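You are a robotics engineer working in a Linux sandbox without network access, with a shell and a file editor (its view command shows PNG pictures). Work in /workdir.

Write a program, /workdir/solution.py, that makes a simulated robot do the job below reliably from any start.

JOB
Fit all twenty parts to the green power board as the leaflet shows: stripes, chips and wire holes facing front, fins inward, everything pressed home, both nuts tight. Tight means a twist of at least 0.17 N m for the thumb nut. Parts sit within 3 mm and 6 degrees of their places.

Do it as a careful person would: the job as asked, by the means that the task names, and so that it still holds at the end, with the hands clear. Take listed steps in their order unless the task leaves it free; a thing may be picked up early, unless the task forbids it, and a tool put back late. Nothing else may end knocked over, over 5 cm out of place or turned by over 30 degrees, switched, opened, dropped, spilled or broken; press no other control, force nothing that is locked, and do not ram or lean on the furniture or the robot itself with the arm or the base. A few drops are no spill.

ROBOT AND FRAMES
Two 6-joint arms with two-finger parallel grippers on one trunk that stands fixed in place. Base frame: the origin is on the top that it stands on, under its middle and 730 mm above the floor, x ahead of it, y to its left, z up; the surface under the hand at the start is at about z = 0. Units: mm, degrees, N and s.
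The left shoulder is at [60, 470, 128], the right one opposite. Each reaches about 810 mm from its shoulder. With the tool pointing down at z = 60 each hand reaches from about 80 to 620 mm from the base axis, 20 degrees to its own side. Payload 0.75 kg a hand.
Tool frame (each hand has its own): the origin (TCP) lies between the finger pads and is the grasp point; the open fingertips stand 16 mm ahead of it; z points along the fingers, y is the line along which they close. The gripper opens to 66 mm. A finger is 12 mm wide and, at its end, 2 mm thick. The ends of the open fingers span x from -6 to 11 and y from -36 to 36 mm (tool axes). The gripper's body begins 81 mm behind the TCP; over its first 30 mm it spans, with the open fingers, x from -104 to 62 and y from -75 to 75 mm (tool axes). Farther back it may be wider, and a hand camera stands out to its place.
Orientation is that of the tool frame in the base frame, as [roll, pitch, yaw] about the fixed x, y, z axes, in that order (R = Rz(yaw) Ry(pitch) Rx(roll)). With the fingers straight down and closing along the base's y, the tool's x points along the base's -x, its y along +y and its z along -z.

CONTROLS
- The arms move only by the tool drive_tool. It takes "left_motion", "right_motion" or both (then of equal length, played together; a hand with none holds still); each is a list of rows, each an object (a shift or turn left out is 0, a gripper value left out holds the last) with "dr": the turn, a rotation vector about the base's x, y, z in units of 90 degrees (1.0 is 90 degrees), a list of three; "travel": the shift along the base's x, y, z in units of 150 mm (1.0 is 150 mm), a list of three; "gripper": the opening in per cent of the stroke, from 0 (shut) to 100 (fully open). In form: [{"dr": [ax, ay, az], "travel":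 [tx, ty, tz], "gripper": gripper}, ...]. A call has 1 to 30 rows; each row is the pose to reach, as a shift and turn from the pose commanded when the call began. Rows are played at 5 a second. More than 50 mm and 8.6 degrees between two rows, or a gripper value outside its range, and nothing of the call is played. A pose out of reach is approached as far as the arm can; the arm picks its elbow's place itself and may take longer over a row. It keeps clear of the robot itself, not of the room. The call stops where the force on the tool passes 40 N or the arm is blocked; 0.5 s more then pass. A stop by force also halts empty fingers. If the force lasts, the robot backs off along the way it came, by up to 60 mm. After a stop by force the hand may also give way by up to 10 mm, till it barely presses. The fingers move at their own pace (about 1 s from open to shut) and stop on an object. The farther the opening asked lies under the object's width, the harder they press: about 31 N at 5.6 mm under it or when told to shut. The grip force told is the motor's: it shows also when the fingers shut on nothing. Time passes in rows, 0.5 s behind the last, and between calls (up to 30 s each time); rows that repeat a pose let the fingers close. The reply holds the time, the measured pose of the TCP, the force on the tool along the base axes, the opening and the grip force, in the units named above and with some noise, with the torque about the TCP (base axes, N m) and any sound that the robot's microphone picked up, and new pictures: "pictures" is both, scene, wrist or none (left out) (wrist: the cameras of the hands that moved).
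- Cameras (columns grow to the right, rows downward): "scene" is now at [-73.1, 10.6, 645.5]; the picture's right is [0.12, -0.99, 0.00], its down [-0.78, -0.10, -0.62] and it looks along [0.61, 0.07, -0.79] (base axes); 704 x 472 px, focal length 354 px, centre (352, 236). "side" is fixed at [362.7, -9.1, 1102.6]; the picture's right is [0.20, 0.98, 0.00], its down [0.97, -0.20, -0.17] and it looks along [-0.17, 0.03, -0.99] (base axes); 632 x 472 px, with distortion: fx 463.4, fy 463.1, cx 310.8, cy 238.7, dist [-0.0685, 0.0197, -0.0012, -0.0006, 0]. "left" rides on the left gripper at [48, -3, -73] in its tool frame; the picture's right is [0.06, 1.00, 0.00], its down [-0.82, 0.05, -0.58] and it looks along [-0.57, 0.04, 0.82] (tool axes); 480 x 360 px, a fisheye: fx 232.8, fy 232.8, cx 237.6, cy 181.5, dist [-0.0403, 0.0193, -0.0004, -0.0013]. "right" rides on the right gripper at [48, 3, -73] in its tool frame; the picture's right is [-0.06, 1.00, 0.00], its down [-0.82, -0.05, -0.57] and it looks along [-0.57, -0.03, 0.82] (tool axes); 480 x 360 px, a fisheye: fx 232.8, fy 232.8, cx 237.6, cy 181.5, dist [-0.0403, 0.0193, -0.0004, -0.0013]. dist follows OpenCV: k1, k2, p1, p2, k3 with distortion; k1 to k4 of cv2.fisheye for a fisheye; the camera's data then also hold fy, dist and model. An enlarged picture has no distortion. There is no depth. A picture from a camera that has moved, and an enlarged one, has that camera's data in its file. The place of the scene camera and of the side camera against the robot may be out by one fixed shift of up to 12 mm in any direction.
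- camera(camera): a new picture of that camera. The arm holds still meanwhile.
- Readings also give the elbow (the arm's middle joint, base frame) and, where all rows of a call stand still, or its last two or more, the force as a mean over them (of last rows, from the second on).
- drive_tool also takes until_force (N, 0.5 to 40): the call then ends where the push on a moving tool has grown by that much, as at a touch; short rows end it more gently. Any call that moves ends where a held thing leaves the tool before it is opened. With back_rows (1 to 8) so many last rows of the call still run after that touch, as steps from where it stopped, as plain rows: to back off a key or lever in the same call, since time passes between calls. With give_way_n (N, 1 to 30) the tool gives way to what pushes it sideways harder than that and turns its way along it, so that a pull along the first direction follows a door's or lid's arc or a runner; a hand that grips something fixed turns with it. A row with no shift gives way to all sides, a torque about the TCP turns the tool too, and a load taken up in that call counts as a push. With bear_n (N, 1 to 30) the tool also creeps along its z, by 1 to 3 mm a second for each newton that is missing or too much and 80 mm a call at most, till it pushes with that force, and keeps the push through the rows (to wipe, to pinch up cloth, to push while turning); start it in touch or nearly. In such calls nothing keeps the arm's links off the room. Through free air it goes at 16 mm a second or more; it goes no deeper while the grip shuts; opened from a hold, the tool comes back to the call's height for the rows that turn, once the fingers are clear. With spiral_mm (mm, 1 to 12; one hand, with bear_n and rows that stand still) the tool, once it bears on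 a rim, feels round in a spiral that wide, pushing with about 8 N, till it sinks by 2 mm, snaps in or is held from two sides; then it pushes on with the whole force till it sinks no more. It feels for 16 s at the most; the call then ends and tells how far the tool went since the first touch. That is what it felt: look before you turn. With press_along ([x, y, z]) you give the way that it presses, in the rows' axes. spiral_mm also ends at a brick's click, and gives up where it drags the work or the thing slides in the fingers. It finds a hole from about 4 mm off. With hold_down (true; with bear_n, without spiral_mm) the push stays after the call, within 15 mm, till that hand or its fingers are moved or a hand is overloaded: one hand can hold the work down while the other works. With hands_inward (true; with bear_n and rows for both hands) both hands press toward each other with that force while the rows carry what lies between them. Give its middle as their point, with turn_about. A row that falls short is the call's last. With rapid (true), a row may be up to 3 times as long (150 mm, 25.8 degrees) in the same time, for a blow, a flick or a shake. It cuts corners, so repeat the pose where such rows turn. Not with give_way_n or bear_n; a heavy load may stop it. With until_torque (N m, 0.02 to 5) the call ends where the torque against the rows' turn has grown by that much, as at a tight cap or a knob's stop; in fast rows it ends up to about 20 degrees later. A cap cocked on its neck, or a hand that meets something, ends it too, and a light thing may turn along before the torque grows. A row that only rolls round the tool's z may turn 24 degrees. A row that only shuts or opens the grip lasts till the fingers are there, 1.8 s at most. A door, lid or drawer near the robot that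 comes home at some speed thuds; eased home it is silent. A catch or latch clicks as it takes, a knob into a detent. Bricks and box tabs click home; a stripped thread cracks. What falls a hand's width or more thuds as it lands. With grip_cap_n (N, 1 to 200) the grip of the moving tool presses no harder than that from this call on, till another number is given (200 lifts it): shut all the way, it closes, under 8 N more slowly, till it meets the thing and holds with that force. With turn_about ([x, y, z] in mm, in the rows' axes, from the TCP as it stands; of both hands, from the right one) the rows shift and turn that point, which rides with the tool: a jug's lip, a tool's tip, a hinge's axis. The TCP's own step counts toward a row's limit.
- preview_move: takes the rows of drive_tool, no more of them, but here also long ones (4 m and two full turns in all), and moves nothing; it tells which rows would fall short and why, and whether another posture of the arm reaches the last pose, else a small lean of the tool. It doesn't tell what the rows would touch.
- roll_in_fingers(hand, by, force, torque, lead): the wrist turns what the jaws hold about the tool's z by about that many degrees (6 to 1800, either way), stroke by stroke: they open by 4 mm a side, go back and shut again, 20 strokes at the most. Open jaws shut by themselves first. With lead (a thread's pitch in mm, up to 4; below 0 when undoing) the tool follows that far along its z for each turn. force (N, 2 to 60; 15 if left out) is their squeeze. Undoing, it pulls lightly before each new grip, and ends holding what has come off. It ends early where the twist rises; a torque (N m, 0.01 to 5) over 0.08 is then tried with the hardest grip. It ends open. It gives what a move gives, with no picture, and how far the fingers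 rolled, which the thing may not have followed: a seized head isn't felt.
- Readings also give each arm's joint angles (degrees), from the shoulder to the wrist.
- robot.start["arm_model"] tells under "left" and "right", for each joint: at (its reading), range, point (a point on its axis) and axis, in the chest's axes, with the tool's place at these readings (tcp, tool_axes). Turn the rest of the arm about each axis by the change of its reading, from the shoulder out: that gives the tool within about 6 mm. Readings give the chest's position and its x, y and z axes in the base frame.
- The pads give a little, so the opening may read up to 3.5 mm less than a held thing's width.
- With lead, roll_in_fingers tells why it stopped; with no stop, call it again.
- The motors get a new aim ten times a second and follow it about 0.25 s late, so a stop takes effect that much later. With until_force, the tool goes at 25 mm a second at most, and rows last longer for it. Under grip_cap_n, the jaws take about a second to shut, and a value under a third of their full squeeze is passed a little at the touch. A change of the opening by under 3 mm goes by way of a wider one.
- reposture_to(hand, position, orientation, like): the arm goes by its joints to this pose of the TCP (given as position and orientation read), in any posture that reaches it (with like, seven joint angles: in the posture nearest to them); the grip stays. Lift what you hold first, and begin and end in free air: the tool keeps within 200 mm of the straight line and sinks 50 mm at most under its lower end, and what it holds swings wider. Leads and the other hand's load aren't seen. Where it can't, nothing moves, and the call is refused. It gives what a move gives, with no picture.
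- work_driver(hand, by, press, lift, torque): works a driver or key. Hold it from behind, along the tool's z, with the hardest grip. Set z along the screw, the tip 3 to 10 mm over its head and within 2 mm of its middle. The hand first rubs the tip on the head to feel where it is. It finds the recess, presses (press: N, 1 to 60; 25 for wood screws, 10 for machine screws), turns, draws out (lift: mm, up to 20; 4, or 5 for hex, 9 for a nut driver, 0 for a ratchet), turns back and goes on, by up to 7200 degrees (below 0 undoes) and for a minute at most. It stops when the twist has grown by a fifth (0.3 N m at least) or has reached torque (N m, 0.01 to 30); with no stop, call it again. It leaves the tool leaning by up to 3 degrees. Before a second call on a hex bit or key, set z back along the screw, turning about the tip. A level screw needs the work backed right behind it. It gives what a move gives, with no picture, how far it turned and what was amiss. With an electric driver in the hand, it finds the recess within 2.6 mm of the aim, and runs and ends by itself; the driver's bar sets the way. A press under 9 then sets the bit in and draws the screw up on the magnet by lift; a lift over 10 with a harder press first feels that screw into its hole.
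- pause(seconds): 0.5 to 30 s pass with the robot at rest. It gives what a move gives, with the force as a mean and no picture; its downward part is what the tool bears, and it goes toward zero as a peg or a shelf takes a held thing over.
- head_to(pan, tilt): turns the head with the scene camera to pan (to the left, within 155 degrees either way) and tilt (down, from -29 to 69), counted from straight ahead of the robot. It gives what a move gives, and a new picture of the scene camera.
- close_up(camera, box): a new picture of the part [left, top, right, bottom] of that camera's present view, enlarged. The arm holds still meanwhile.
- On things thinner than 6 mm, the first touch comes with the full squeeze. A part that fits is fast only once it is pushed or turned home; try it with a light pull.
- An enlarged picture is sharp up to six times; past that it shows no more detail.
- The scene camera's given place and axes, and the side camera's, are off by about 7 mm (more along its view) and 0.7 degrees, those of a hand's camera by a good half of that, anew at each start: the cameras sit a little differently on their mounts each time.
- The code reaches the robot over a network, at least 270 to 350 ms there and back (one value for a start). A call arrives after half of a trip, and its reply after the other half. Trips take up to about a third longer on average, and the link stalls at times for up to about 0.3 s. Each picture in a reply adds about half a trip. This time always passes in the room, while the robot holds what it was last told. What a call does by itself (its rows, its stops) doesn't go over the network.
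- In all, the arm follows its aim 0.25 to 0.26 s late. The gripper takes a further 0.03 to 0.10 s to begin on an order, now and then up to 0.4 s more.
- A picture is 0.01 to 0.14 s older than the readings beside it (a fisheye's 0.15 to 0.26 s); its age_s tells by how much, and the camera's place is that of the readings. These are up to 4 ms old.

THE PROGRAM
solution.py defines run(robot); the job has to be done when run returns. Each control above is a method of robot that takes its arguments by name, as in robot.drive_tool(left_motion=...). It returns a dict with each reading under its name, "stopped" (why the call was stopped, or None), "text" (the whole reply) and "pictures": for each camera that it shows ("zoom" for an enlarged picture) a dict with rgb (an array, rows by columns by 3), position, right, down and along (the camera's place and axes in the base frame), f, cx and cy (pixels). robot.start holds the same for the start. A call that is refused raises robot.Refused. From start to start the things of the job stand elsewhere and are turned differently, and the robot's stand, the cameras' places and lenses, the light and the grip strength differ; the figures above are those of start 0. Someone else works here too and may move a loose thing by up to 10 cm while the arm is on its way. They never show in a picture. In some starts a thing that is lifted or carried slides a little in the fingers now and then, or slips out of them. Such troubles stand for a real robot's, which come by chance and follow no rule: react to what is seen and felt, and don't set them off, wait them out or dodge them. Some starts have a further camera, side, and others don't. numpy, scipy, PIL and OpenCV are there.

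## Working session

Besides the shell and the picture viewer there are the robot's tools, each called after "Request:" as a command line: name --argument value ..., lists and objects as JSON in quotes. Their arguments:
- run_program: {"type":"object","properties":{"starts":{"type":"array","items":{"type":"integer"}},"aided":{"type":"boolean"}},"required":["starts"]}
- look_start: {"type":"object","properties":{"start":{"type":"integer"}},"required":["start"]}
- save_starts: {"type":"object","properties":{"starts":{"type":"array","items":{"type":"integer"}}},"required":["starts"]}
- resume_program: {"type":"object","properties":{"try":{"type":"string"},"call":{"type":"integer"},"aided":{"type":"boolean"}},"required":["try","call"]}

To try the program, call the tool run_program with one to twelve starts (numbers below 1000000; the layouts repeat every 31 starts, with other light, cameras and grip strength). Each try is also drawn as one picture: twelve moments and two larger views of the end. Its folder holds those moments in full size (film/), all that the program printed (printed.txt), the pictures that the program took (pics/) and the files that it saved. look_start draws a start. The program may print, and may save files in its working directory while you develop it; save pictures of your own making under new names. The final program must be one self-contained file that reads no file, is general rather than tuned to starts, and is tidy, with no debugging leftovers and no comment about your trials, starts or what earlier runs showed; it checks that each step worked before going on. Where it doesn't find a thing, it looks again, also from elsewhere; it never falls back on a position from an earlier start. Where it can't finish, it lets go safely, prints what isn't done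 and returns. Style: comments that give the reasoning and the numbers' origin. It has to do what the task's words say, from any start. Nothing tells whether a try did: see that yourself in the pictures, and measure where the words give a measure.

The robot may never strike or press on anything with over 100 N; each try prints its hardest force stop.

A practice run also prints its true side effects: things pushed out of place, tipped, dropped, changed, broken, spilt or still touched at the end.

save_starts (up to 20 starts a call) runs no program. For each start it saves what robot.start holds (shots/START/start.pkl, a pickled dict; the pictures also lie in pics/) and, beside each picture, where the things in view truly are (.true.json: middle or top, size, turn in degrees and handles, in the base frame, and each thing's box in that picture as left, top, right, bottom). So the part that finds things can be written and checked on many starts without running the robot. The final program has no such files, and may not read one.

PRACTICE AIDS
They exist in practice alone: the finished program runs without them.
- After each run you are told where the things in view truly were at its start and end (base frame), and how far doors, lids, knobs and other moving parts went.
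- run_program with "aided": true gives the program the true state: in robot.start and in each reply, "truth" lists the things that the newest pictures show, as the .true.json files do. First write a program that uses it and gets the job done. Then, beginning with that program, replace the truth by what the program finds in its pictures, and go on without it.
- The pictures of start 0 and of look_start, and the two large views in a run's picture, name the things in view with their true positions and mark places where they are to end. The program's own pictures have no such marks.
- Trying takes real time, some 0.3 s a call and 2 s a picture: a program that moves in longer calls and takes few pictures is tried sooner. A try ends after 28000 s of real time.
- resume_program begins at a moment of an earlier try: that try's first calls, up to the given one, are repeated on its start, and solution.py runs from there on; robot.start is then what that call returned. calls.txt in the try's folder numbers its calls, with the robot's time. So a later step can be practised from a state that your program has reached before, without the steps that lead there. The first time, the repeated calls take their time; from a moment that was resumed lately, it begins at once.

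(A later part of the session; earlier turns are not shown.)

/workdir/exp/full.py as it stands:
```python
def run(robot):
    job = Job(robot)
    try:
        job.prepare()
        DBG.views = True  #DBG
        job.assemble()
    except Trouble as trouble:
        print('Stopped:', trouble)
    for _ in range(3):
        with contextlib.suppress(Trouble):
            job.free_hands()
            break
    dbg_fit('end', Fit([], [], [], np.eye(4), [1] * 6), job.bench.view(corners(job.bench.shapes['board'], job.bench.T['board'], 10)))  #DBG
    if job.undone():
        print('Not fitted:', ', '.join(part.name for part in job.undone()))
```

View /workdir/tmp/m.png

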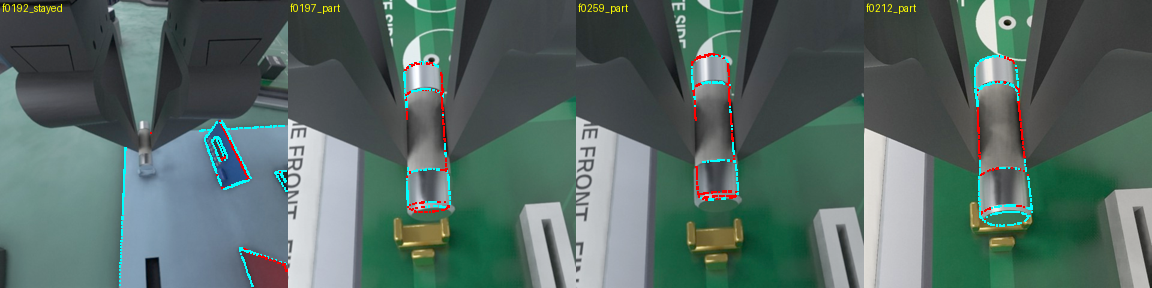

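```bash
cd /workdir; sed -n '/^def fuse/,/^def /p' src/c_models.py; grep -E '"fu' dev/params.json | tr '\n' ' '; sed -n '/^class Trace/,/^def find/p' src/b_see.py
```

```text
def fuse():
    """Its frame lies in the middle of its axis."""
    r, end, cap = P('fuse.r', 5.1), P('fuse.l', 19), P('fuse.c', 10.5)
    caps = [turned([(r, k * cap), (r, k * (end - 0.9)), (r - 0.9, k * end)], STEEL) for k in (-1, 1)]
    tube = turned([(P('fuse.t', 4.9), -cap), (P('fuse.t', 4.9), cap)], (200, 195, 175))
    return [s.moved(pose(roll=90)) for s in (tube, *caps)]


def terminal_block():
"fuse.c": 10.5, "fuse.l": 19.0, "fuse.r": 5.15, "fuse.t": 4.8, class Trace:
    """Points on the edges of `things` that the view should show, and the edges found near them."""

    def __init__(self, view, things, others, spacing=4.0, most=900):
        self.view = view
        eye, ends, self.source = view.T[:3, 3], [], []
        for shape, T in things:
            towards = apply(inv(T), eye) - shape.points[shape.ends[:, 0]]
            lit = (shape.faces * towards[:, None]).sum(2) > 0
            shown = shape.ends[(lit[:, 0] != lit[:, 1]) | (shape.sharp & lit.all(1))]
            ends.append(apply(T, shape.points)[shown])
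            self.source.append(shown)
        ends = np.vstack(ends)
        depth = apply(inv(view.T), ends.mean(1))[:, 2]
        pixels = view.project(ends)
        seen = (depth > 20) & (pixels.max(1) > 0).all(1) & (pixels.min(1) < view.size).all(1)
        across = np.cross(ends[:, 1] - ends[:, 0], (ends.mean(1) - eye) / norm(ends.mean(1) - eye, axis=1)[:, None])
        lengths = np.r_[0, np.cumsum(seen * norm(across, axis=1) * view.f / np.maximum(depth, 20))]
        marks = np.arange(spacing / 2, lengths[-1], spacing)
        edge = np.searchsorted(lengths, marks) - 1
        share = (marks - lengths[edge]) / (lengths[edge + 1] - lengths[edge])
        direction = ends[edge, 1] - ends[edge, 0]
        points = ends[edge, 0] + share[:, None] * direction
        pixels = view.project(points)
        along = view.project(points + 1e-3 * direction) - pixels
        normals = along[:, ::-1] * (1, -1) / np.maximum(norm(along, axis=1), 1e-12)[:, None]
        keep = np.nonzero(view.holds(pixels))[0]
        sides = np.vstack([pixels[keep] + s * normals[keep] for s in (0, -1, 1)])
        distance, colour, _ = cast(things + others, eye, view.rays(sides))
        free = np.nonzero(distance[:len(keep)] > norm(points[keep] - eye, axis=1) - 0.3)[0]
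        free = free[np.linspace(0, len(free) - 1, min(most, len(free))).astype(int)]
        keep, colour = keep[free], colour.reshape(3, -1, 3)[:, free]
        self.points, self.pixels, self.normals = points[keep], pixels[keep], normals[keep]
        self.edge, self.share = edge[keep], share[keep]
        self.contrast = tint(colour[2]) - tint(colour[1])

    def slopes(self, pivot):
        """How far each point moves across its edge, in pixels, per unit of a step made at `pivot`."""
        local = apply(inv(pivot), self.points)
        moved = [self.view.project(apply(pivot @ step(0.01 * e), local)) for e in np.eye(6)]
        return np.stack([((m - self.pixels) * self.normals).sum(1) / 0.01 for m in moved], 1)

    def measure(self, reach, folds=True):
        """Offsets and weights of the likeliest edges within `reach` pixels of each point.

        Folds within one colour are faint and would be drawn to a stronger edge next to them, so
        they are of use only once the pose is nearly right.
        """
        s = np.arange(-reach - 3, reach + 4.0)
        line = self.pixels[:, None] + s[:, None] * self.normals[:, None]
        aside = self.normals[:, None, ::-1] * (1, -1)
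        rgb = sum(self.view.read(line + t * aside) for t in (-1.5, 0, 1.5)) / 3
        rise = norm(rgb[:, 3:-1] - rgb[:, 1:-3], axis=2)
        left, mid, right = rise[:, :-2], rise[:, 1:-1], rise[:, 2:]
        peak = (mid > left) & (mid >= right) & self.view.holds(line[:, 3:-3], 1)
        offset = s[3:-3] + 0.5 * (left - right) / np.minimum(left - 2 * mid + right, -1e-6)
        strength = (mid / (rgb[:, 3:-3].mean(2) + 40)) ** 2
        # An edge between two known colours has to change the right way; a fold may change either way.
        change = tint(rgb[:, 5:-1]) - tint(rgb[:, 1:-5])
        contrast = np.nan_to_num(self.contrast)[:, None]
        agree = (change * contrast).sum(2) / (norm(change, axis=2) * norm(contrast, axis=2) + 1e-6)
        known = norm(contrast, axis=2) > 0.05
        self.sure = known[:, 0] | np.isnan(self.contrast[:, 0])
        trust = np.where(known, np.clip(0.35 + 0.8 * agree, 0.03, 1), np.where(self.sure[:, None], 0.7, 0.3 * folds))
        weight = peak * trust * strength / (strength + 0.12 ** 2)
        best = np.argsort(-weight, axis=1)[:, :5 + int(reach) // 8]
        return np.take_along_axis(offset * peak, best, 1), np.take_along_axis(weight, best, 1)


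def match(slopes, offsets, weights, blur, starts, stiffness, centre):
    """Moves each of the steps `starts` to where the edges agree best; gives them and their scores.

    Each point is drawn to the found edges within about `blur` pixels; a spring of the given
    stiffness ties the step to `centre`. Neighbouring points err together, so they count a fraction.
    """
    steps, count = starts, 0.3
    for _ in range(4):
        gap = offsets - (steps @ slopes.T)[..., None]
        pull = weights * np.exp(-0.5 * (gap / blur) ** 2)
        total = pull.sum(2) + 0.15
        hold = count * pull.sum(2) / total / blur ** 2
        information = np.einsum('hn,ni,nj->hij', hold, slopes, slopes, optimize=True) + stiffness
        force = count * ((pull * gap).sum(2) / total / blur ** 2) @ slopes - (steps - centre) @ stiffness
        steps = steps + np.linalg.solve(information, force[..., None])[..., 0]
    spring = 0.5 * np.einsum('hi,ij,hj->h', steps - centre, stiffness, steps - centre)
    return steps, count * np.log(total / 0.15).sum(1) - spring, information


class Fit:
    """Shifts and turns `things` as one until their edges lie on those in the views.

    `sigma` is how far they may be off, as a step (mm, degrees) made at the pose `pivot`. The result
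    has `move` (to multiply their poses with), `step`, `error` (its standard deviations), `count`
    (the edge points in view) and `quality` (the share of them that the picture bears out).
    """

    def __init__(self, views, things, others, pivot, sigma):
        sigma = np.array(sigma, float)
        stiffness = np.diag(sigma ** -2.0)
        self.step, self.error, self.move = np.zeros(6), sigma, np.eye(4)
        self.count = self.quality = self.score = 0
        random = np.random.default_rng(0)
        for stage in range(4):
            moved = [(shape, self.move @ T) for shape, T in things]
            self.traces = [Trace(view, moved, others, most=(350, 500, 900, 900)[stage]) for view in views]
            self.traces = [t for t in self.traces if len(t.points) > 8]
            if not self.traces:
                return
            slopes = np.vstack([t.slopes(self.move @ pivot) for t in self.traces])
            width = (1.0, 0.25, 0.0, 0.0)[stage]
            doubt = np.percentile(norm(slopes * sigma, axis=1), 80) * width
            found = [t.measure(int(np.clip(2.5 * doubt, 5, 90)), folds=stage == 3) for t in self.traces]
            offsets, weights = (np.vstack(f) for f in zip(*found))
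            steps, blur = np.zeros((1, 6)), max(doubt / 4, (1.5, 1.5, 1.5, 0.9)[stage])
            if width:
                # Try many steps drawn from the doubt, and follow the most promising ones.
                steps = np.vstack([steps, random.normal(size=(1500, 6)) * sigma * width])
                grid = np.arange(-100, 101.0)
                table = (weights[:, None] * np.exp(-0.5 * ((offsets[:, None] - grid[:, None]) / blur) ** 2)).sum(2)
                at = np.clip((steps @ slopes.T).round().astype(int) + 100, 0, 200)
                scores = np.log(table + 0.15)[np.arange(len(slopes)), at].sum(1)
                steps = steps[np.r_[0, np.argsort(-scores)[:24]]]
            while True:
                steps, scores, information = match(slopes, offsets, weights, blur, steps, stiffness, -self.step)
                best = np.argsort(-scores)[:max(4, len(steps) * 2 // 3)]
                steps, scores, information = steps[best], scores[best], information[best]
                if blur <= (2.5, 1.2, 0.8, 0.6)[stage]:
                    break
                blur *= 0.65
            self.step = unstep(step(self.step) @ step(steps[0]))
            self.move = pivot @ step(self.step) @ inv(pivot)
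        sure = np.concatenate([t.sure for t in self.traces])
        gap = offsets - (slopes @ steps[0])[:, None]
        self.borne = (weights * (np.abs(gap) < 1.2)).max(1) > 0.25
        self.count, self.quality = sure.sum(), self.borne[sure].sum() / max(sure.sum(), 1)
        self.error, self.score = np.sqrt(np.diag(inv(information[0]))), scores[0]


def find(view, things, pivot, reach, yaws, grain, ground=(), cover=()):
```

```bash
cd /workdir; ls; wc -l src/*.py exp/full.py; cat build.py; cat dev/params.json; ls runs | tail -30
```

```text
build.py
dev
exp
mont.py
pics
runs
shots
solution.py
src
src_v1
src_v10
src_v2
src_v3
src_v4
src_v5
src_v6
src_v7
src_v8
src_v9
start0
tmp
   205 src/a_geo.py
   413 src/b_see.py
   217 src/c_models.py
   431 src/d_arm.py
   109 src/e_kit.py
   113 src/f_bench.py
   177 src/g_plan.py
   631 src/h_job.py
    31 src/z_dbg.py
    15 exp/full.py
  2342 total
"""build.py [main file] [state file]: writes solution.py (dev build keeps #DBG lines)."""
import sys, re, json, pickle, base64, zlib, os
PV=json.load(open('/workdir/dev/params.json'))
def bake(s):
    def f(m):
        v=PV.get(m.group(1),float(m.group(2))); v=round(v,2); return str(int(v)) if v==int(v) else str(v)
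    return re.sub(r"P\('([\w.]+)', (-?[\d.]+)\)",f,s)
main=sys.argv[1]
parts=[open(f'/workdir/src/{n}.py').read() for n in ('a_geo','b_see','c_models','d_arm','e_kit','f_bench','g_plan','h_job','z_dbg')]
s=bake('\n\n'.join(parts))
if len(sys.argv)>2:
    s+='''

def restore(robot):
    import base64, zlib
    d = _pk.loads(zlib.decompress(base64.b64decode(%r)))
    job = Job.__new__(Job); job.link = Link(robot); job.bench = Bench(job.link); job.bench.__dict__.update(d['bench'])
    job.bench.first_views = [dbg_unpack(v) for v in d['views']]; job.arms = {}; DBG.n = d['n']; parts = job.bench.parts
    for p, st in zip(parts, d['parts']): p.T, p.state, p.tried, p.strayed = (*st, False)[:4]
    for side, v in d['arms'].items():
        a = job.arms[side] = Arm.__new__(Arm); a.__dict__.update(v); a.link = job.link
        a.fixes = [(q, e if len(e) == 9 else a.least_error(q, a.forward(q + e))) for q, e in a.fixes]
        h = d['held'][side]; a.held = h and (parts[h[0]].shape, h[1])
        if h: parts[h[0]].planned = inv(h[1])
    return job
''' % base64.b64encode(zlib.compress(open(sys.argv[2],'rb').read())).decode()
s+='\n\n'+open(main).read()
open('/workdir/solution.py','w').write(s)
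compile(s,'solution.py','exec')
{
"at.barx": 93.056,
"at.bary": 49.971,
"at.bluex": -10.439,
"at.bluey": 72.262,
"at.cap1x": -97.782,
"at.cap1y": 96.141,
"at.cap2x": -97.729,
"at.cap2y": 32.269,
"at.cap3x": -97.762,
"at.cap3y": -31.442,
"at.cap4x": -97.844,
"at.cap4y": -95.26,
"at.chkx": 66.081,
"at.chky": -52.034,
"at.fanx": 93.015,
"at.fany": -71.014,
"at.film1x": -36.807,
"at.film1y": 94.637,
"at.film2x": -36.807,
"at.film2y": 25.531,
"at.fusex": -78.061,
"at.fusey": 77.089,
"at.fusez": 12.0,
"at.hs1x": 21.205,
"at.hs1y": 65.504,
"at.hs2x": 21.325,
"at.hs2y": -65.452,
"at.lTx": 66.071,
"at.lTy": 35.972,
"at.nut1x": -36.75,
"at.nut1y": -38.948,
"at.nut2x": -36.735,
"at.nut2y": -98.946,
"at.redx": -14.342,
"at.redy": -12.213,
"at.relayx": -78.01,
"at.relayy": -81.047,
"at.sTx": -11.968,
"at.sTy": -84.539,
"at.termx": -78.09,
"at.termy": -3.951,
"bar.h": 9.0,
"bar.hr": 3.0,
"bar.hy": 30.0,
"blue.c0": -6.256,
"blue.c1": 14.092,
"blue.cz0": 17.504,
"blue.cz1": 25.696,
"blue.h": 36.33,
"blue.y": 25.809,
"cap.b": 1.2,
"cap.d": 11.0,
"cap.h": 44.5,
"cap.r": 15.0,
"cap.s": 27.5,
"cap.s0": 3.0,
"card.cx": -4.06,
"card.t": 0.872,
"chk.a": 2.689,
"chk.b": 1.896,
"chk.bb": 0.6,
"chk.bh": 3.919,
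"chk.bx": 10.92,
"chk.by": 17.962,
"chk.cr": 16.3,
"chk.cw": 7.5,
"chk.i": 6.994,
"chk.r": 17.985,
"chk.t": 0.6,
"chk.w": 8.879,
"chk.z": 21.905,
"cl.h": 12.0,
"cl.s0": 20.1,
"cl.s1": 22.0,
"cl.sh": 10.0,
"cl.sx": 2.9,
"cl.x": -82.0,
"cl.x0": 5.4,
"cl.x1": 7.4,
"cl.y": -64.0,
"cl.y0": 11.7,
"cl.y1": 17.3,
"cl.z": 4.0,
"f.far": -2.65,
"f.fx": -16.417,
"f.near": 7.888,
"f.nx": 15.3,
"f.ny": 3.629,
"f.oy": 19.673,
"fan.h": 50.0,
"fan.hub": 9.0,
"fan.w": 7.5,
"film.h": 25.0,
"fuse.c": 10.5,
"fuse.l": 19.0,
"fuse.r": 5.15,
"fuse.t": 4.8,
"g.b": 0.0,
"g.h": 17.4,
"g.x": 50.0,
"g.x0": 19.2,
"g.x1": 25.7,
"g.x2": 28.7,
"g.y": 125.0,
"g.y0": 8.2,
"g.y1": 11.0,
"hs.back": 12.0,
"hs.front": -12.0,
"hs.h": 41.75,
"hs.low": 0.25,
"hs.t0": 14.0,
"hs.t1": 30.0,
"hs.tx": 17.0,
"hs.tz0": 12.0,
"hs.tz1": 33.8,
"hs.y": 45.0,
"lT.b": 1.0,
"lT.bb": 0.6,
"lT.bh": 5.012,
"lT.bx": 22.028,
"lT.by": 21.527,
"lT.c0": 8.819,
"lT.c1": 38.942,
"lT.cb": 5.0,
"lT.cx": 20.725,
"lT.cy": 17.879,
"lT.h": 44.05,
"lT.tx": 7.007,
"lT.ty": 27.11,
"lT.x": 10.669,
"lT.y": 27.107,
"lT.z": 4.865,
"mat.Lx": 125.035,
"mat.Ly": 122.526,
"mat.Rx": 100.05,
"mat.Ry": 110.045,
"mat.z": -10.197,
"nut.h": 15.8,
"nut.hole": 2.9,
"nut.r": 11.5,
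"nut.z": 5.5,
"pcb.capa": 127.0,
"pcb.capr": 15.8,
"pcb.cx": 11.8,
"pcb.cy": 18.8,
"pcb.fx": 8.3,
"pcb.fy": 16.8,
"pcb.hole": 1.35,
"pcb.hx": 12.8,
"pcb.hy": 45.8,
"pcb.line": 0.4,
"pcb.lx": 22.8,
"pcb.ly": 27.8,
"pcb.ring": 3.0,
"pcb.rx": 10.8,
"pcb.ry": 15.8,
"pcb.sx": 13.3,
"pcb.sy": 14.3,
"pcb.x": 100.0,
"pcb.y": 140.0,
"post.h": 39.0,
"post.r": 4.2,
"post.s": 2.5,
"post.top": 62.5,
"post.x": 50.0,
"post.y0": 30.0,
"post.y1": 90.0,
"red.c0": -4.864,
"red.c1": 10.841,
"red.cz0": 17.301,
"red.cz1": 25.48,
"red.h": 36.314,
"red.y": 19.823,
"relay.b": 1.0,
"relay.h": 22.0,
"relay.x": 10.0,
"relay.y": 15.0,
"s.h": 10.0,
"s.hx": 5.0,
"s.wx": 3.7,
"s.wy": 4.5,
"sT.b": 1.0,
"sT.bb": 0.6,
"sT.bh": 4.925,
"sT.bx": 12.45,
"sT.by": 10.732,
"sT.c0": 8.815,
"sT.c1": 19.851,
"sT.cb": 2.466,
"sT.cx": 11.736,
"sT.cy": 8.937,
"sT.h": 25.074,
"sT.tx": 3.752,
"sT.ty": 13.533,
"sT.x": 6.084,
"sT.y": 13.706,
"sT.z": 4.981,
"sb.hy": 26.0,
"sb.x": -14.0,
"sb.y": -100.0,
"sr.hy": 20.0,
"sr.x": -47.0,
"sr.y": -94.0,
"st.h": 10.0,
"st.hx": 7.5,
"st.hy": 13.0,
"st.wx": 3.2,
"st.wy": 3.2,
"st.x": -80.0,
"st.y": -118.0,
"term.b": 0.8,
"term.h": 16.0,
"term.p": 7.618,
"term.sr": 2.378,
"term.sx": -0.014,
"term.sz": 0.1,
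"term.wh": 3.079,
"term.ww": 2.289,
"term.wz": 6.987,
"term.x": 7.015,
"term.y": 12.016
}039_start37
039_start38
039_start39
039_start40
039_start41
039_start42
040_start62
040_start63
040_start64
040_start65
040_start66
040_start67
040_start68
040_start69
040_start70
040_start71
040_start72
040_start73
041_start12
041_start13
041_start14
041_start15
041_start16
041_start17
041_start18
041_start19
041_start20
041_start21
041_start22
041_start23
```

```bash
cd /workdir; sed -n 1,330p src/h_job.py
```

```text
# ------------------------------------------------------------------------------------------------
# The hands' work
# ------------------------------------------------------------------------------------------------

ROLL = 150.0               # how far the wrist rolls either way in a stroke; its stops lie at 175
SEATED = 3.2               # a part that is home is seen at most this high; on its pins it stands 6 mm higher
TIGHT = 0.24               # N m beyond the wrist's friction: 0.17 is asked for, and the fingers slip from about 0.3


class Hands:
    """Getting about, and measuring parts with the hands' cameras."""

    def __init__(self, robot):
        self.link = Link(robot)
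        self.arms = {side: Arm(self.link, side) for side in ('left', 'right')}
        self.bench = Bench(self.link)

    def dump(self):  #DBG
        return dict(arms={s: {k: v for k, v in a.__dict__.items() if k not in ('link', 'held')} for s, a in self.arms.items()}, held={s: a.held and ([p.shape for p in self.bench.parts].index(a.held[0]), a.held[1]) for s, a in self.arms.items()}, parts=[(p.T, p.state, p.tried, p.strayed) for p in self.bench.parts], bench={k: getattr(self.bench, k) for k in ('T', 'head', 'eye')}, views=[dbg_pack(v) for v in self.bench.first_views] if DBG.views else [], n=DBG.n)  #DBG

    def lowest(self, arm, tool):
        return min(apply(T, shape.points)[:, 2].min() if k else (T @ TIPS)[2, 3] - 4
                   for k, (shape, T) in enumerate(arm.carried(tool)))

    def rise(self, arm):
        """Gets the hand into free air."""
        if arm.meets:
            arm.meets = False
            if not arm.held:
                arm.move(arm.tool() @ pose(z=-70), pace=15, free=False)
            arm.swing(arm.ready)
        tool = arm.tool()
        short = CLEAR - self.lowest(arm, tool)
        if short > 8:
            arm.move(arm.within_reach(raised(tool, short + 4)), pace=25)

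    def travel(self, arm, T, opening=None):
        """Up, across and down to T."""
        self.rise(arm)
        short = CLEAR - self.lowest(arm, T)
        if short > 8:
            arm.move(arm.within_reach(raised(T, short)), opening)
            arm.move(arm.within_reach(T), pace=25)
        else:
            arm.move(arm.within_reach(T), opening)

    def park(self, arm):
        """Up and outward, where the arm hides neither the board nor a mat from the head."""
        if not arm.parked:
            self.rise(arm)
            arm.move(pose(350, -500 * arm.sense, 280) @ DOWN, opening=40)
            arm.parked = True

    def call_up(self, arm):
        """Clears the way for an arm. The first time, it looks at the board and at its mat from high up."""
        for other in self.arms.values():
            if other is not arm:
                self.park(other)
        if len(arm.fixes) < 2:
            self.rise(arm)
            for support, aside in (('board', pose(-40, -60 * arm.sense)), (arm.side, pose())):
                T = self.bench.T[support] @ aside
                for shift in ((-40, 0, 160), (-70, 20, 190)):
                    arm.move(pose(*(T[:3, 3] + shift)) @ DOWN, opening=FULL_OPENING)
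                    if arm.take_bearings(self.bench.on(support), T):
                        break
                else:
                    raise Trouble('no bearings')

    def bearings(self, arm, support, near, but=None):
        view = arm.take_bearings(self.bench.on(support, but), pose(*near[:2, 3], self.bench.T[support][2, 3]))
        if not view:
            raise Trouble('no bearings')
        return view

    def measure_part(self, arm, part, others, T, pivot, doubt, view=None):
        """Fits a part, thought to be at T, in the given picture of the hand's camera or in a close one."""
        tool = arm.tool()
        view = view or arm.view(apply(inv(tool), corners(part.shape, T, 4)))
        fit = Fit([view], [(part.shape, T)], others + arm.carried(tool)[:1], pivot, doubt)
        dbg_fit('part', fit, view)  #DBG
        return fit

    def measure_hold(self, arm, part, others, doubt):
        """Finds how the part sits in the fingers. It may have slid, or pivoted between them."""
        tool = arm.tool()
        T = tool @ arm.held[1]
        view = arm.view(apply(inv(tool), corners(part.shape, T, 6)))
        arm.check_hold()
        best = None
        for doubt in (doubt, [2.5, 1, 5, 2, 6, 2], [3, 1, 8, 2, 16, 2], [5, 2, 6, 8, 10, 8]):
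            fit = self.measure_part(arm, part, others, T, tool @ TIPS, doubt, view)
            if not best or fit.quality > best.quality + 0.06:          # more freedom alone gains a little
                best = fit
            if best.quality > 0.7:
                break
        if best.quality < 0.52:
            raise Trouble('it is not seen in the fingers')
        arm.held = (part.shape, inv(tool) @ best.move @ T)
        note('  hold', unstep(inv(TIPS) @ arm.held[1] @ part.planned @ TIPS))  #DBG
        return view

    def seat(self, arm, part, height):
        """How far the part stands off its place, as a step; None if it isn't seen there.

        Its holes leave it little play but in height: it is about that high, or stands on its pins.
        """
        place = self.bench.place(part)
        view, others = self.bearings(arm, 'board', place, part), self.bench.on('board', part)
        if norm(view.T[:3, 3] - place[:3, 3]) > 170:
            view = arm.view(apply(inv(arm.tool()), corners(part.shape, place, 10)))
        fits = [(self.measure_part(arm, part, others, raised(place, h), place, [0.5, 0.5, 2, 2, 2, 2], view), h)
                for h in (height, height + 5)]
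        fit, height = fits[int(fits[1][0].quality > fits[0][0].quality + 0.1)]
        note('  SITS' if arm.held else 'RESULT', part.name, 'q%.2f' % fit.quality, fit.step + (0, 0, height, 0, 0, 0))  #DBG
        return fit.step + (0, 0, height, 0, 0, 0) if fit.quality > 0.55 else None

    def sits(self, arm, part, height=0.0, unseen=False):
        """Whether the part is seen in its place at that height; `unseen` if it can't be made out."""
        off = self.seat(arm, part, height)
        return unseen if off is None else norm(off[:2]) < 2 and off[2] < height + SEATED and norm(off[3:]) < 5


Finding = collections.namedtuple('Finding', 'T quality sunk merit sure')


class Searching(Hands):
    """Finding a part that has fallen or been moved."""

    def candidates(self, view, part, spot, ways):
        """Poses that the part may have near a spot, fitted to the view; the likeliest first."""
        known, ground = self.bench.everything(part) + view.cover, self.bench.ground(spot)
        poses = [T for T in self.bench.usual(part) if norm(T[:2, 3] - spot[:2]) < 25 + part.shape.radius]
        # It may also lie on top of other parts.
        for height in (ground, spot[2]) if spot[2] > ground + 12 else (ground,):
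            poses += guesses(view, part.shape, ways, spot, height, known)
        return sorted((self.tested(view, part, T, [2, 2, 2, 7, 7, 7]) for T in poses), key=lambda found: -found.merit)

    def tested(self, view, part, T, doubt):
        """Fits the part near T and judges the fit. Edges alone are misled by stripes, colours alone by a shadow."""
        shape, known = part.shape, self.bench.everything(part) + view.cover
        fit = Fit([view], [(shape, T)], known, pose(*apply(T, shape.middle)), doubt)
        area, gain = explained(view, shape, fit.move @ T, known)
        dbg_fit('tested', fit, view, np.r_[area, gain]) if DBG.all else 0  #DBG
        in_holes = any(norm((usual - fit.move @ T)[:3, 3]) < 8 for usual in self.bench.usual(part))
        body = apply(fit.move @ T, shape.points[shape.points[:, 2] >= 0] if in_holes else shape.points)
        sunk = max(self.bench.sunk(body), -gap(body, known))          # below 0 it floats, which is as unlikely
        merit = fit.quality ** 2 * area * max(gain + 0.15, 0.02) / (1 + (max(abs(sunk) - 3, 0) / 6) ** 2)
        sure = fit.count > 35 and gain > -0.02 and fit.quality + 2 * min(gain, 0.07) > 0.72
        sure |= fit.count > 400 and fit.quality > 0.85                      # grey fins look much like the table
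        return Finding(fit.move @ T, fit.quality, sunk, merit, sure and sunk < 10)

    def best_double(self, view, part, T):
        """Which of a pose and its doubles the edges, the pins and the colours speak for: index and finding."""
        known, poses = self.bench.everything(part) + view.cover, [T @ turn for turn in (np.eye(4), *part.doubles)]
        found = [self.tested(view, part, T, [1, 1, 1.5, 2, 2, 2]) for T in poses]
        left = [k for k, f in enumerate(found) if f.quality > max(other.quality for other in found) - 0.12]
        credit = np.array([60 * f.quality - 2 * max(abs(f.sunk) - 2, 0) + 10 * pins_seen(view, part.shape, f.T, known)
                           for f in (found[k] for k in left)])
        note('  doubles', np.round([f.quality for f in found], 2), left)  #DBG
        best = left[likeliest(view, part.shape, [poses[k] for k in left], known, credit)]
        return best, found[best]

    def settle(self, part, view, close, poses, ways):
        """What a first view, the poses that it suggests and a close view make of the part.

        The two cameras may disagree by a centimetre, but hardly in their turn.
        """
        middle = apply(poses[0], part.shape.middle)
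        found = [self.tested(close, part, T, [5, 5, 3, 5, 5, 5]) for T in poses[:3]]
        found = sorted(found + self.candidates(close, part, middle * (1, 1, 0), ways), key=lambda f: -f.merit)[:4]
        found = [max(f, self.tested(close, part, f.T, [2, 2, 2, 7, 7, 7]), key=lambda f: f.merit) for f in found]
        T = max(found, key=lambda f: f.merit + self.tested(view, part, f.T, [5, 5, 3, 2, 2, 2]).merit).T
        return self.best_double(close, part, T)[1]

    def hover(self, point, height, yaw=0):
        """Brings the nearer hand over a point, and lets it take bearings if a support is in view."""
        arm = min(self.arms.values(), key=lambda arm: arm.outward(pose(*point))[1])
        self.call_up(arm)
        self.travel(arm, pose(*point[:2], height, yaw) @ DOWN, FULL_OPENING)
        with contextlib.suppress(Trouble):
            self.bearings(arm, self.bench.nearest(point + (60, 0, 0)), pose(*point))
        return arm

    def examine(self, part, view, spot, ways):
        """Tells whether the part lies at a spot of a view. A hand's camera has to bear it out from above."""
        found = self.candidates(view, part, spot, ways)
        dbg_fit('guess', Fit([view], [(part.shape, found[0].T)], [], found[0].T, [0.1] * 6), view, [found[0].quality])  #DBG
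        if max(f.quality for f in found) < 0.3:
            return False
        poses, middle = [f.T for f in found], part.shape.middle
        for yaw in (0, 50, -50):
            arm = self.hover(apply(poses[0], middle), CLEAR + 22, yaw)
            close = arm.view(apply(inv(arm.tool()), corners(part.shape, poses[0], part.shape.radius)))
            T, quality, _, _, sure = self.settle(part, view, close, poses, ways)
            dbg_fit('found', Fit([close], [(part.shape, T)], [], T, [0.1] * 6), close, np.r_[quality, _, sure, apply(T, middle), T[2, :3]])  #DBG
            # Far from where it was looked for, the picture may have cut it off.
            if sure and norm(apply(T, middle) - apply(poses[0], middle)) < 0.5 * part.shape.radius or quality < 0.45:
                break
            poses = [T]
        if not sure:
            return False
        part.T, part.state = raised(T, np.clip(self.bench.sunk(apply(T, part.shape.points)), 0, 6)), 'stray'
        for state, usual, rise in zip(('packed', 'set'), self.bench.usual(part), (0, part.stop)):
            # Its pins or its thread hold it if it stands this near; all turns of a nut are alike.
            offs = [unstep(inv(usual) @ T @ twin) for twin in part.twins]
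            if any(norm(off[:2]) < 2.5 and off[2] < rise + SEATED and norm(off[3:5]) < 5 and abs(off[5]) < 16 for off in offs):
                part.T, part.state = raised(usual, max(0, offs[0][2]) if rise else 0), state
        part.strayed |= part.state == 'stray'
        note('FOUND', part.name, part.state, unstep(part.T))  #DBG
        return True

    def locate(self, part):
        """Looks with the head, and then with the hands behind whatever may hide the part from it."""
        bench, ways = self.bench, ways_to_lie(part.shape)
        for arm in self.arms.values():
            self.park(arm)
        for side in self.arms:
            for reach, turn in ((50, 20), (125, 48)):          # a mat is a loose thing too
                with contextlib.suppress(Trouble):
                    bench.find_mat(side, bench.T[side], reach, turn)
                    break
        spots_seen = [apply(T, part.shape.middle) for T in bench.usual(part)
                      if self.tested(bench.view(corners(part.shape, T, 20)), part, T, [1, 1, 2, 2, 2, 2]).sure]
        spots_seen += bench.sightings(part)[:5]
        note('SPOTS', np.array(spots_seen).round().tolist())  #DBG
        views = [bench.view(spot + (20 + 1.5 * part.shape.radius) * np.vstack([np.eye(3), -np.eye(3)])) for spot in spots_seen]
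        if any(self.examine(part, view, spot, ways) for view, spot in zip(views, spots_seen)):
            return
        stations = [bench.T['board'][:3, 3] + (x, y, 0) for x in (-190, -50, 80) for y in (-230, -80, 80, 230)]
        stations += [bench.T[side][:3, 3] + (x, 0, 0) for side in self.arms for x in (-110, 50)]
        stations += [np.array([40.0, y, 0]) for y in (-190, 190)]          # beside the mast
        for point in sorted(stations, key=lambda point: norm(point[:2] - part.T[:2, 3])):
            arm = self.hover(point, 200)
            view = arm.view()
            near = [spot for _, spot in spots(view, part.shape, bench.everything(part) + view.cover, count=3)
                    if norm(spot[:2] - point[:2]) < 160 and spot[2] < CLEAR]
            views = [arm.view(apply(inv(arm.tool()), corners(part.shape, pose(*spot), 20))) for spot in near]
            if any(self.examine(part, view, spot, ways) for view, spot in zip(views, near)):
                return
        raise Trouble('it is nowhere to be seen')


class Fetching(Searching):
    """Getting a part into a grip that suits its place."""

    def choose_route(self, part):
        for route in routes(part, self.arms.values(), self.bench):
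            if any(b and meeting(part, [(a.arm, a.pose), (b.arm, b.pose)]) is None for a, b in zip(route, route[1:])):
                continue
            if route[0].arm.clears_itself(pick_pose(part, route[0])):
                twin = (route[-1] or route[0]).twin
                part.T = part.T @ twin
                note('GRIP', part.name, [g and (g.arm.side, round(float(g.cost), 1), g.width, unstep(inv(twin) @ g.pose @ TIPS @ inv(DOWN)).round().astype(int).tolist()) for g in route])  #DBG
                return [grip and grip._replace(pose=inv(twin) @ grip.pose) for grip in route]
        raise Trouble('no grip reaches it')

    def sight(self, arm, part):
        """Looks at the part that is to be picked. In its mat it can only be shifted and turned a little."""
        if part.state == 'packed':
            view = self.bearings(arm, part.side, part.T)
            fit = self.measure_part(arm, part, self.bench.on(part.side, part), part.T, part.T, [1.5, 1.5, 0.3, 0.2, 0.2, 2], view)
        else:
            with contextlib.suppress(Trouble):
                self.bearings(arm, self.bench.nearest(part.T[:3, 3]), part.T)
            middle = pose(*apply(part.T, part.shape.middle))
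            for doubt in (2.5, 9, 16):        # away from the supports, the hand is less sure of where it is
                view = arm.view(apply(inv(arm.tool()), corners(part.shape, part.T, 2 * doubt)))
                fit = self.measure_part(arm, part, self.bench.everything(part), part.T, middle, [doubt] * 3 + [2] * 3, view)
                if fit.quality > 0.65:
                    break
        if fit.quality < 0.55:
            raise Trouble('it is not where it was')
        part.T = fit.move @ part.T
        return view

    def shut_on(self, arm, part, T, grip):
        """Grips the part that stands at T. The fingers draw it into line, but not along their faces."""
        arm.grip(0)
        note('  shut', unstep(inv(T @ grip.pose @ TIPS) @ arm.tool() @ TIPS), 'width', grip.width, arm.get('opening'))  #DBG
        if not max(0.3, grip.width - 6) < arm.get('opening') < grip.width + 3:
            arm.grip(grip.opening)
            raise Trouble('the fingers did not get it')
        off = unstep(inv(T @ grip.pose @ TIPS) @ arm.tool() @ TIPS) * (1, 0, 1, 0, 1, 0)
        arm.held, part.state = (part.shape, inv(grip.pose @ TIPS @ step(off) @ inv(TIPS))), 'held'
        part.planned = grip.pose  #DBG

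    def pick(self, part, grip):
        arm, tips, packed = grip.arm, TIPS[:3, 3], part.state == 'packed'
        tool = pick_pose(part, grip)
        part.tried.append(tool)
        up = way_up(tool)
        over = ((apply(part.T, part.shape.points) - apply(tool, tips)) @ up).max()
        self.travel(arm, pose(*up * (over + 24)) @ tool, grip.opening)
        view = self.sight(arm, part)
        if not packed and part.doubles:
            other, found = self.best_double(view, part, part.T)
            if other:
                part.T = found.T
                raise Mistaken('it lies another way round')
        if norm(arm.home_in(pose(*up * 9) @ pick_pose(part, grip), tips, 3)) > 8:
            raise Trouble('the hand met something')
        self.sight(arm, part)
        goal = pick_pose(part, grip)
        if norm(arm.home_in(goal, tips, 1.3)) > 5:
            raise Trouble('the fingers did not get down to it')
        if not packed and apply(goal, tips)[2] < apply(part.T, part.shape.points)[:, 2].min() + 2.5:
            arm.press(raised(goal, -2), 2, tips)          # only the touch tells the height well enough for a flat thing
        self.shut_on(arm, part, part.T, grip)
        gripped = arm.tool()
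        if packed and part.binds:
            # A long slot grips what is drawn a little askew; rocking lets the mat fall free each time it passes square.
            arm.drive([raised(arm.command, 1.2 * k) @ pose(yaw=2.5 * np.sin(k * np.pi / 3)) for k in range(1, 19)])
        arm.move(raised(gripped, 25), pace=8, free=False)
        if packed and not self.mat_stayed(arm, part):
            arm.move(gripped, pace=8, free=False)
            arm.held = None
            arm.grip(grip.opening)
            raise Trouble('its mat came along')

    def mat_stayed(self, arm, part):
        """The mats are light: a part that binds in its hole takes its mat along."""
        view = arm.view()
        fit = Fit([view], self.bench.on(part.side), arm.carried(arm.tool()), pose(*part.T[:3, 3]), [1.5, 1.5, 2, 0.7, 0.7, 0.7])
        dbg_fit('stayed', fit, view)  #DBG
        return fit.quality > 0.5 and norm(fit.step[:3]) < 8 and norm(fit.step[3:]) < 3.5

    def sight_offer(self, part, giver, taker, T, doubt):
        """Where the taker sees the offered part. The giver's fingers help to find it, but they bend."""
        cover, middle = taker.carried(taker.tool()), pose(*apply(T, part.shape.middle))
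```

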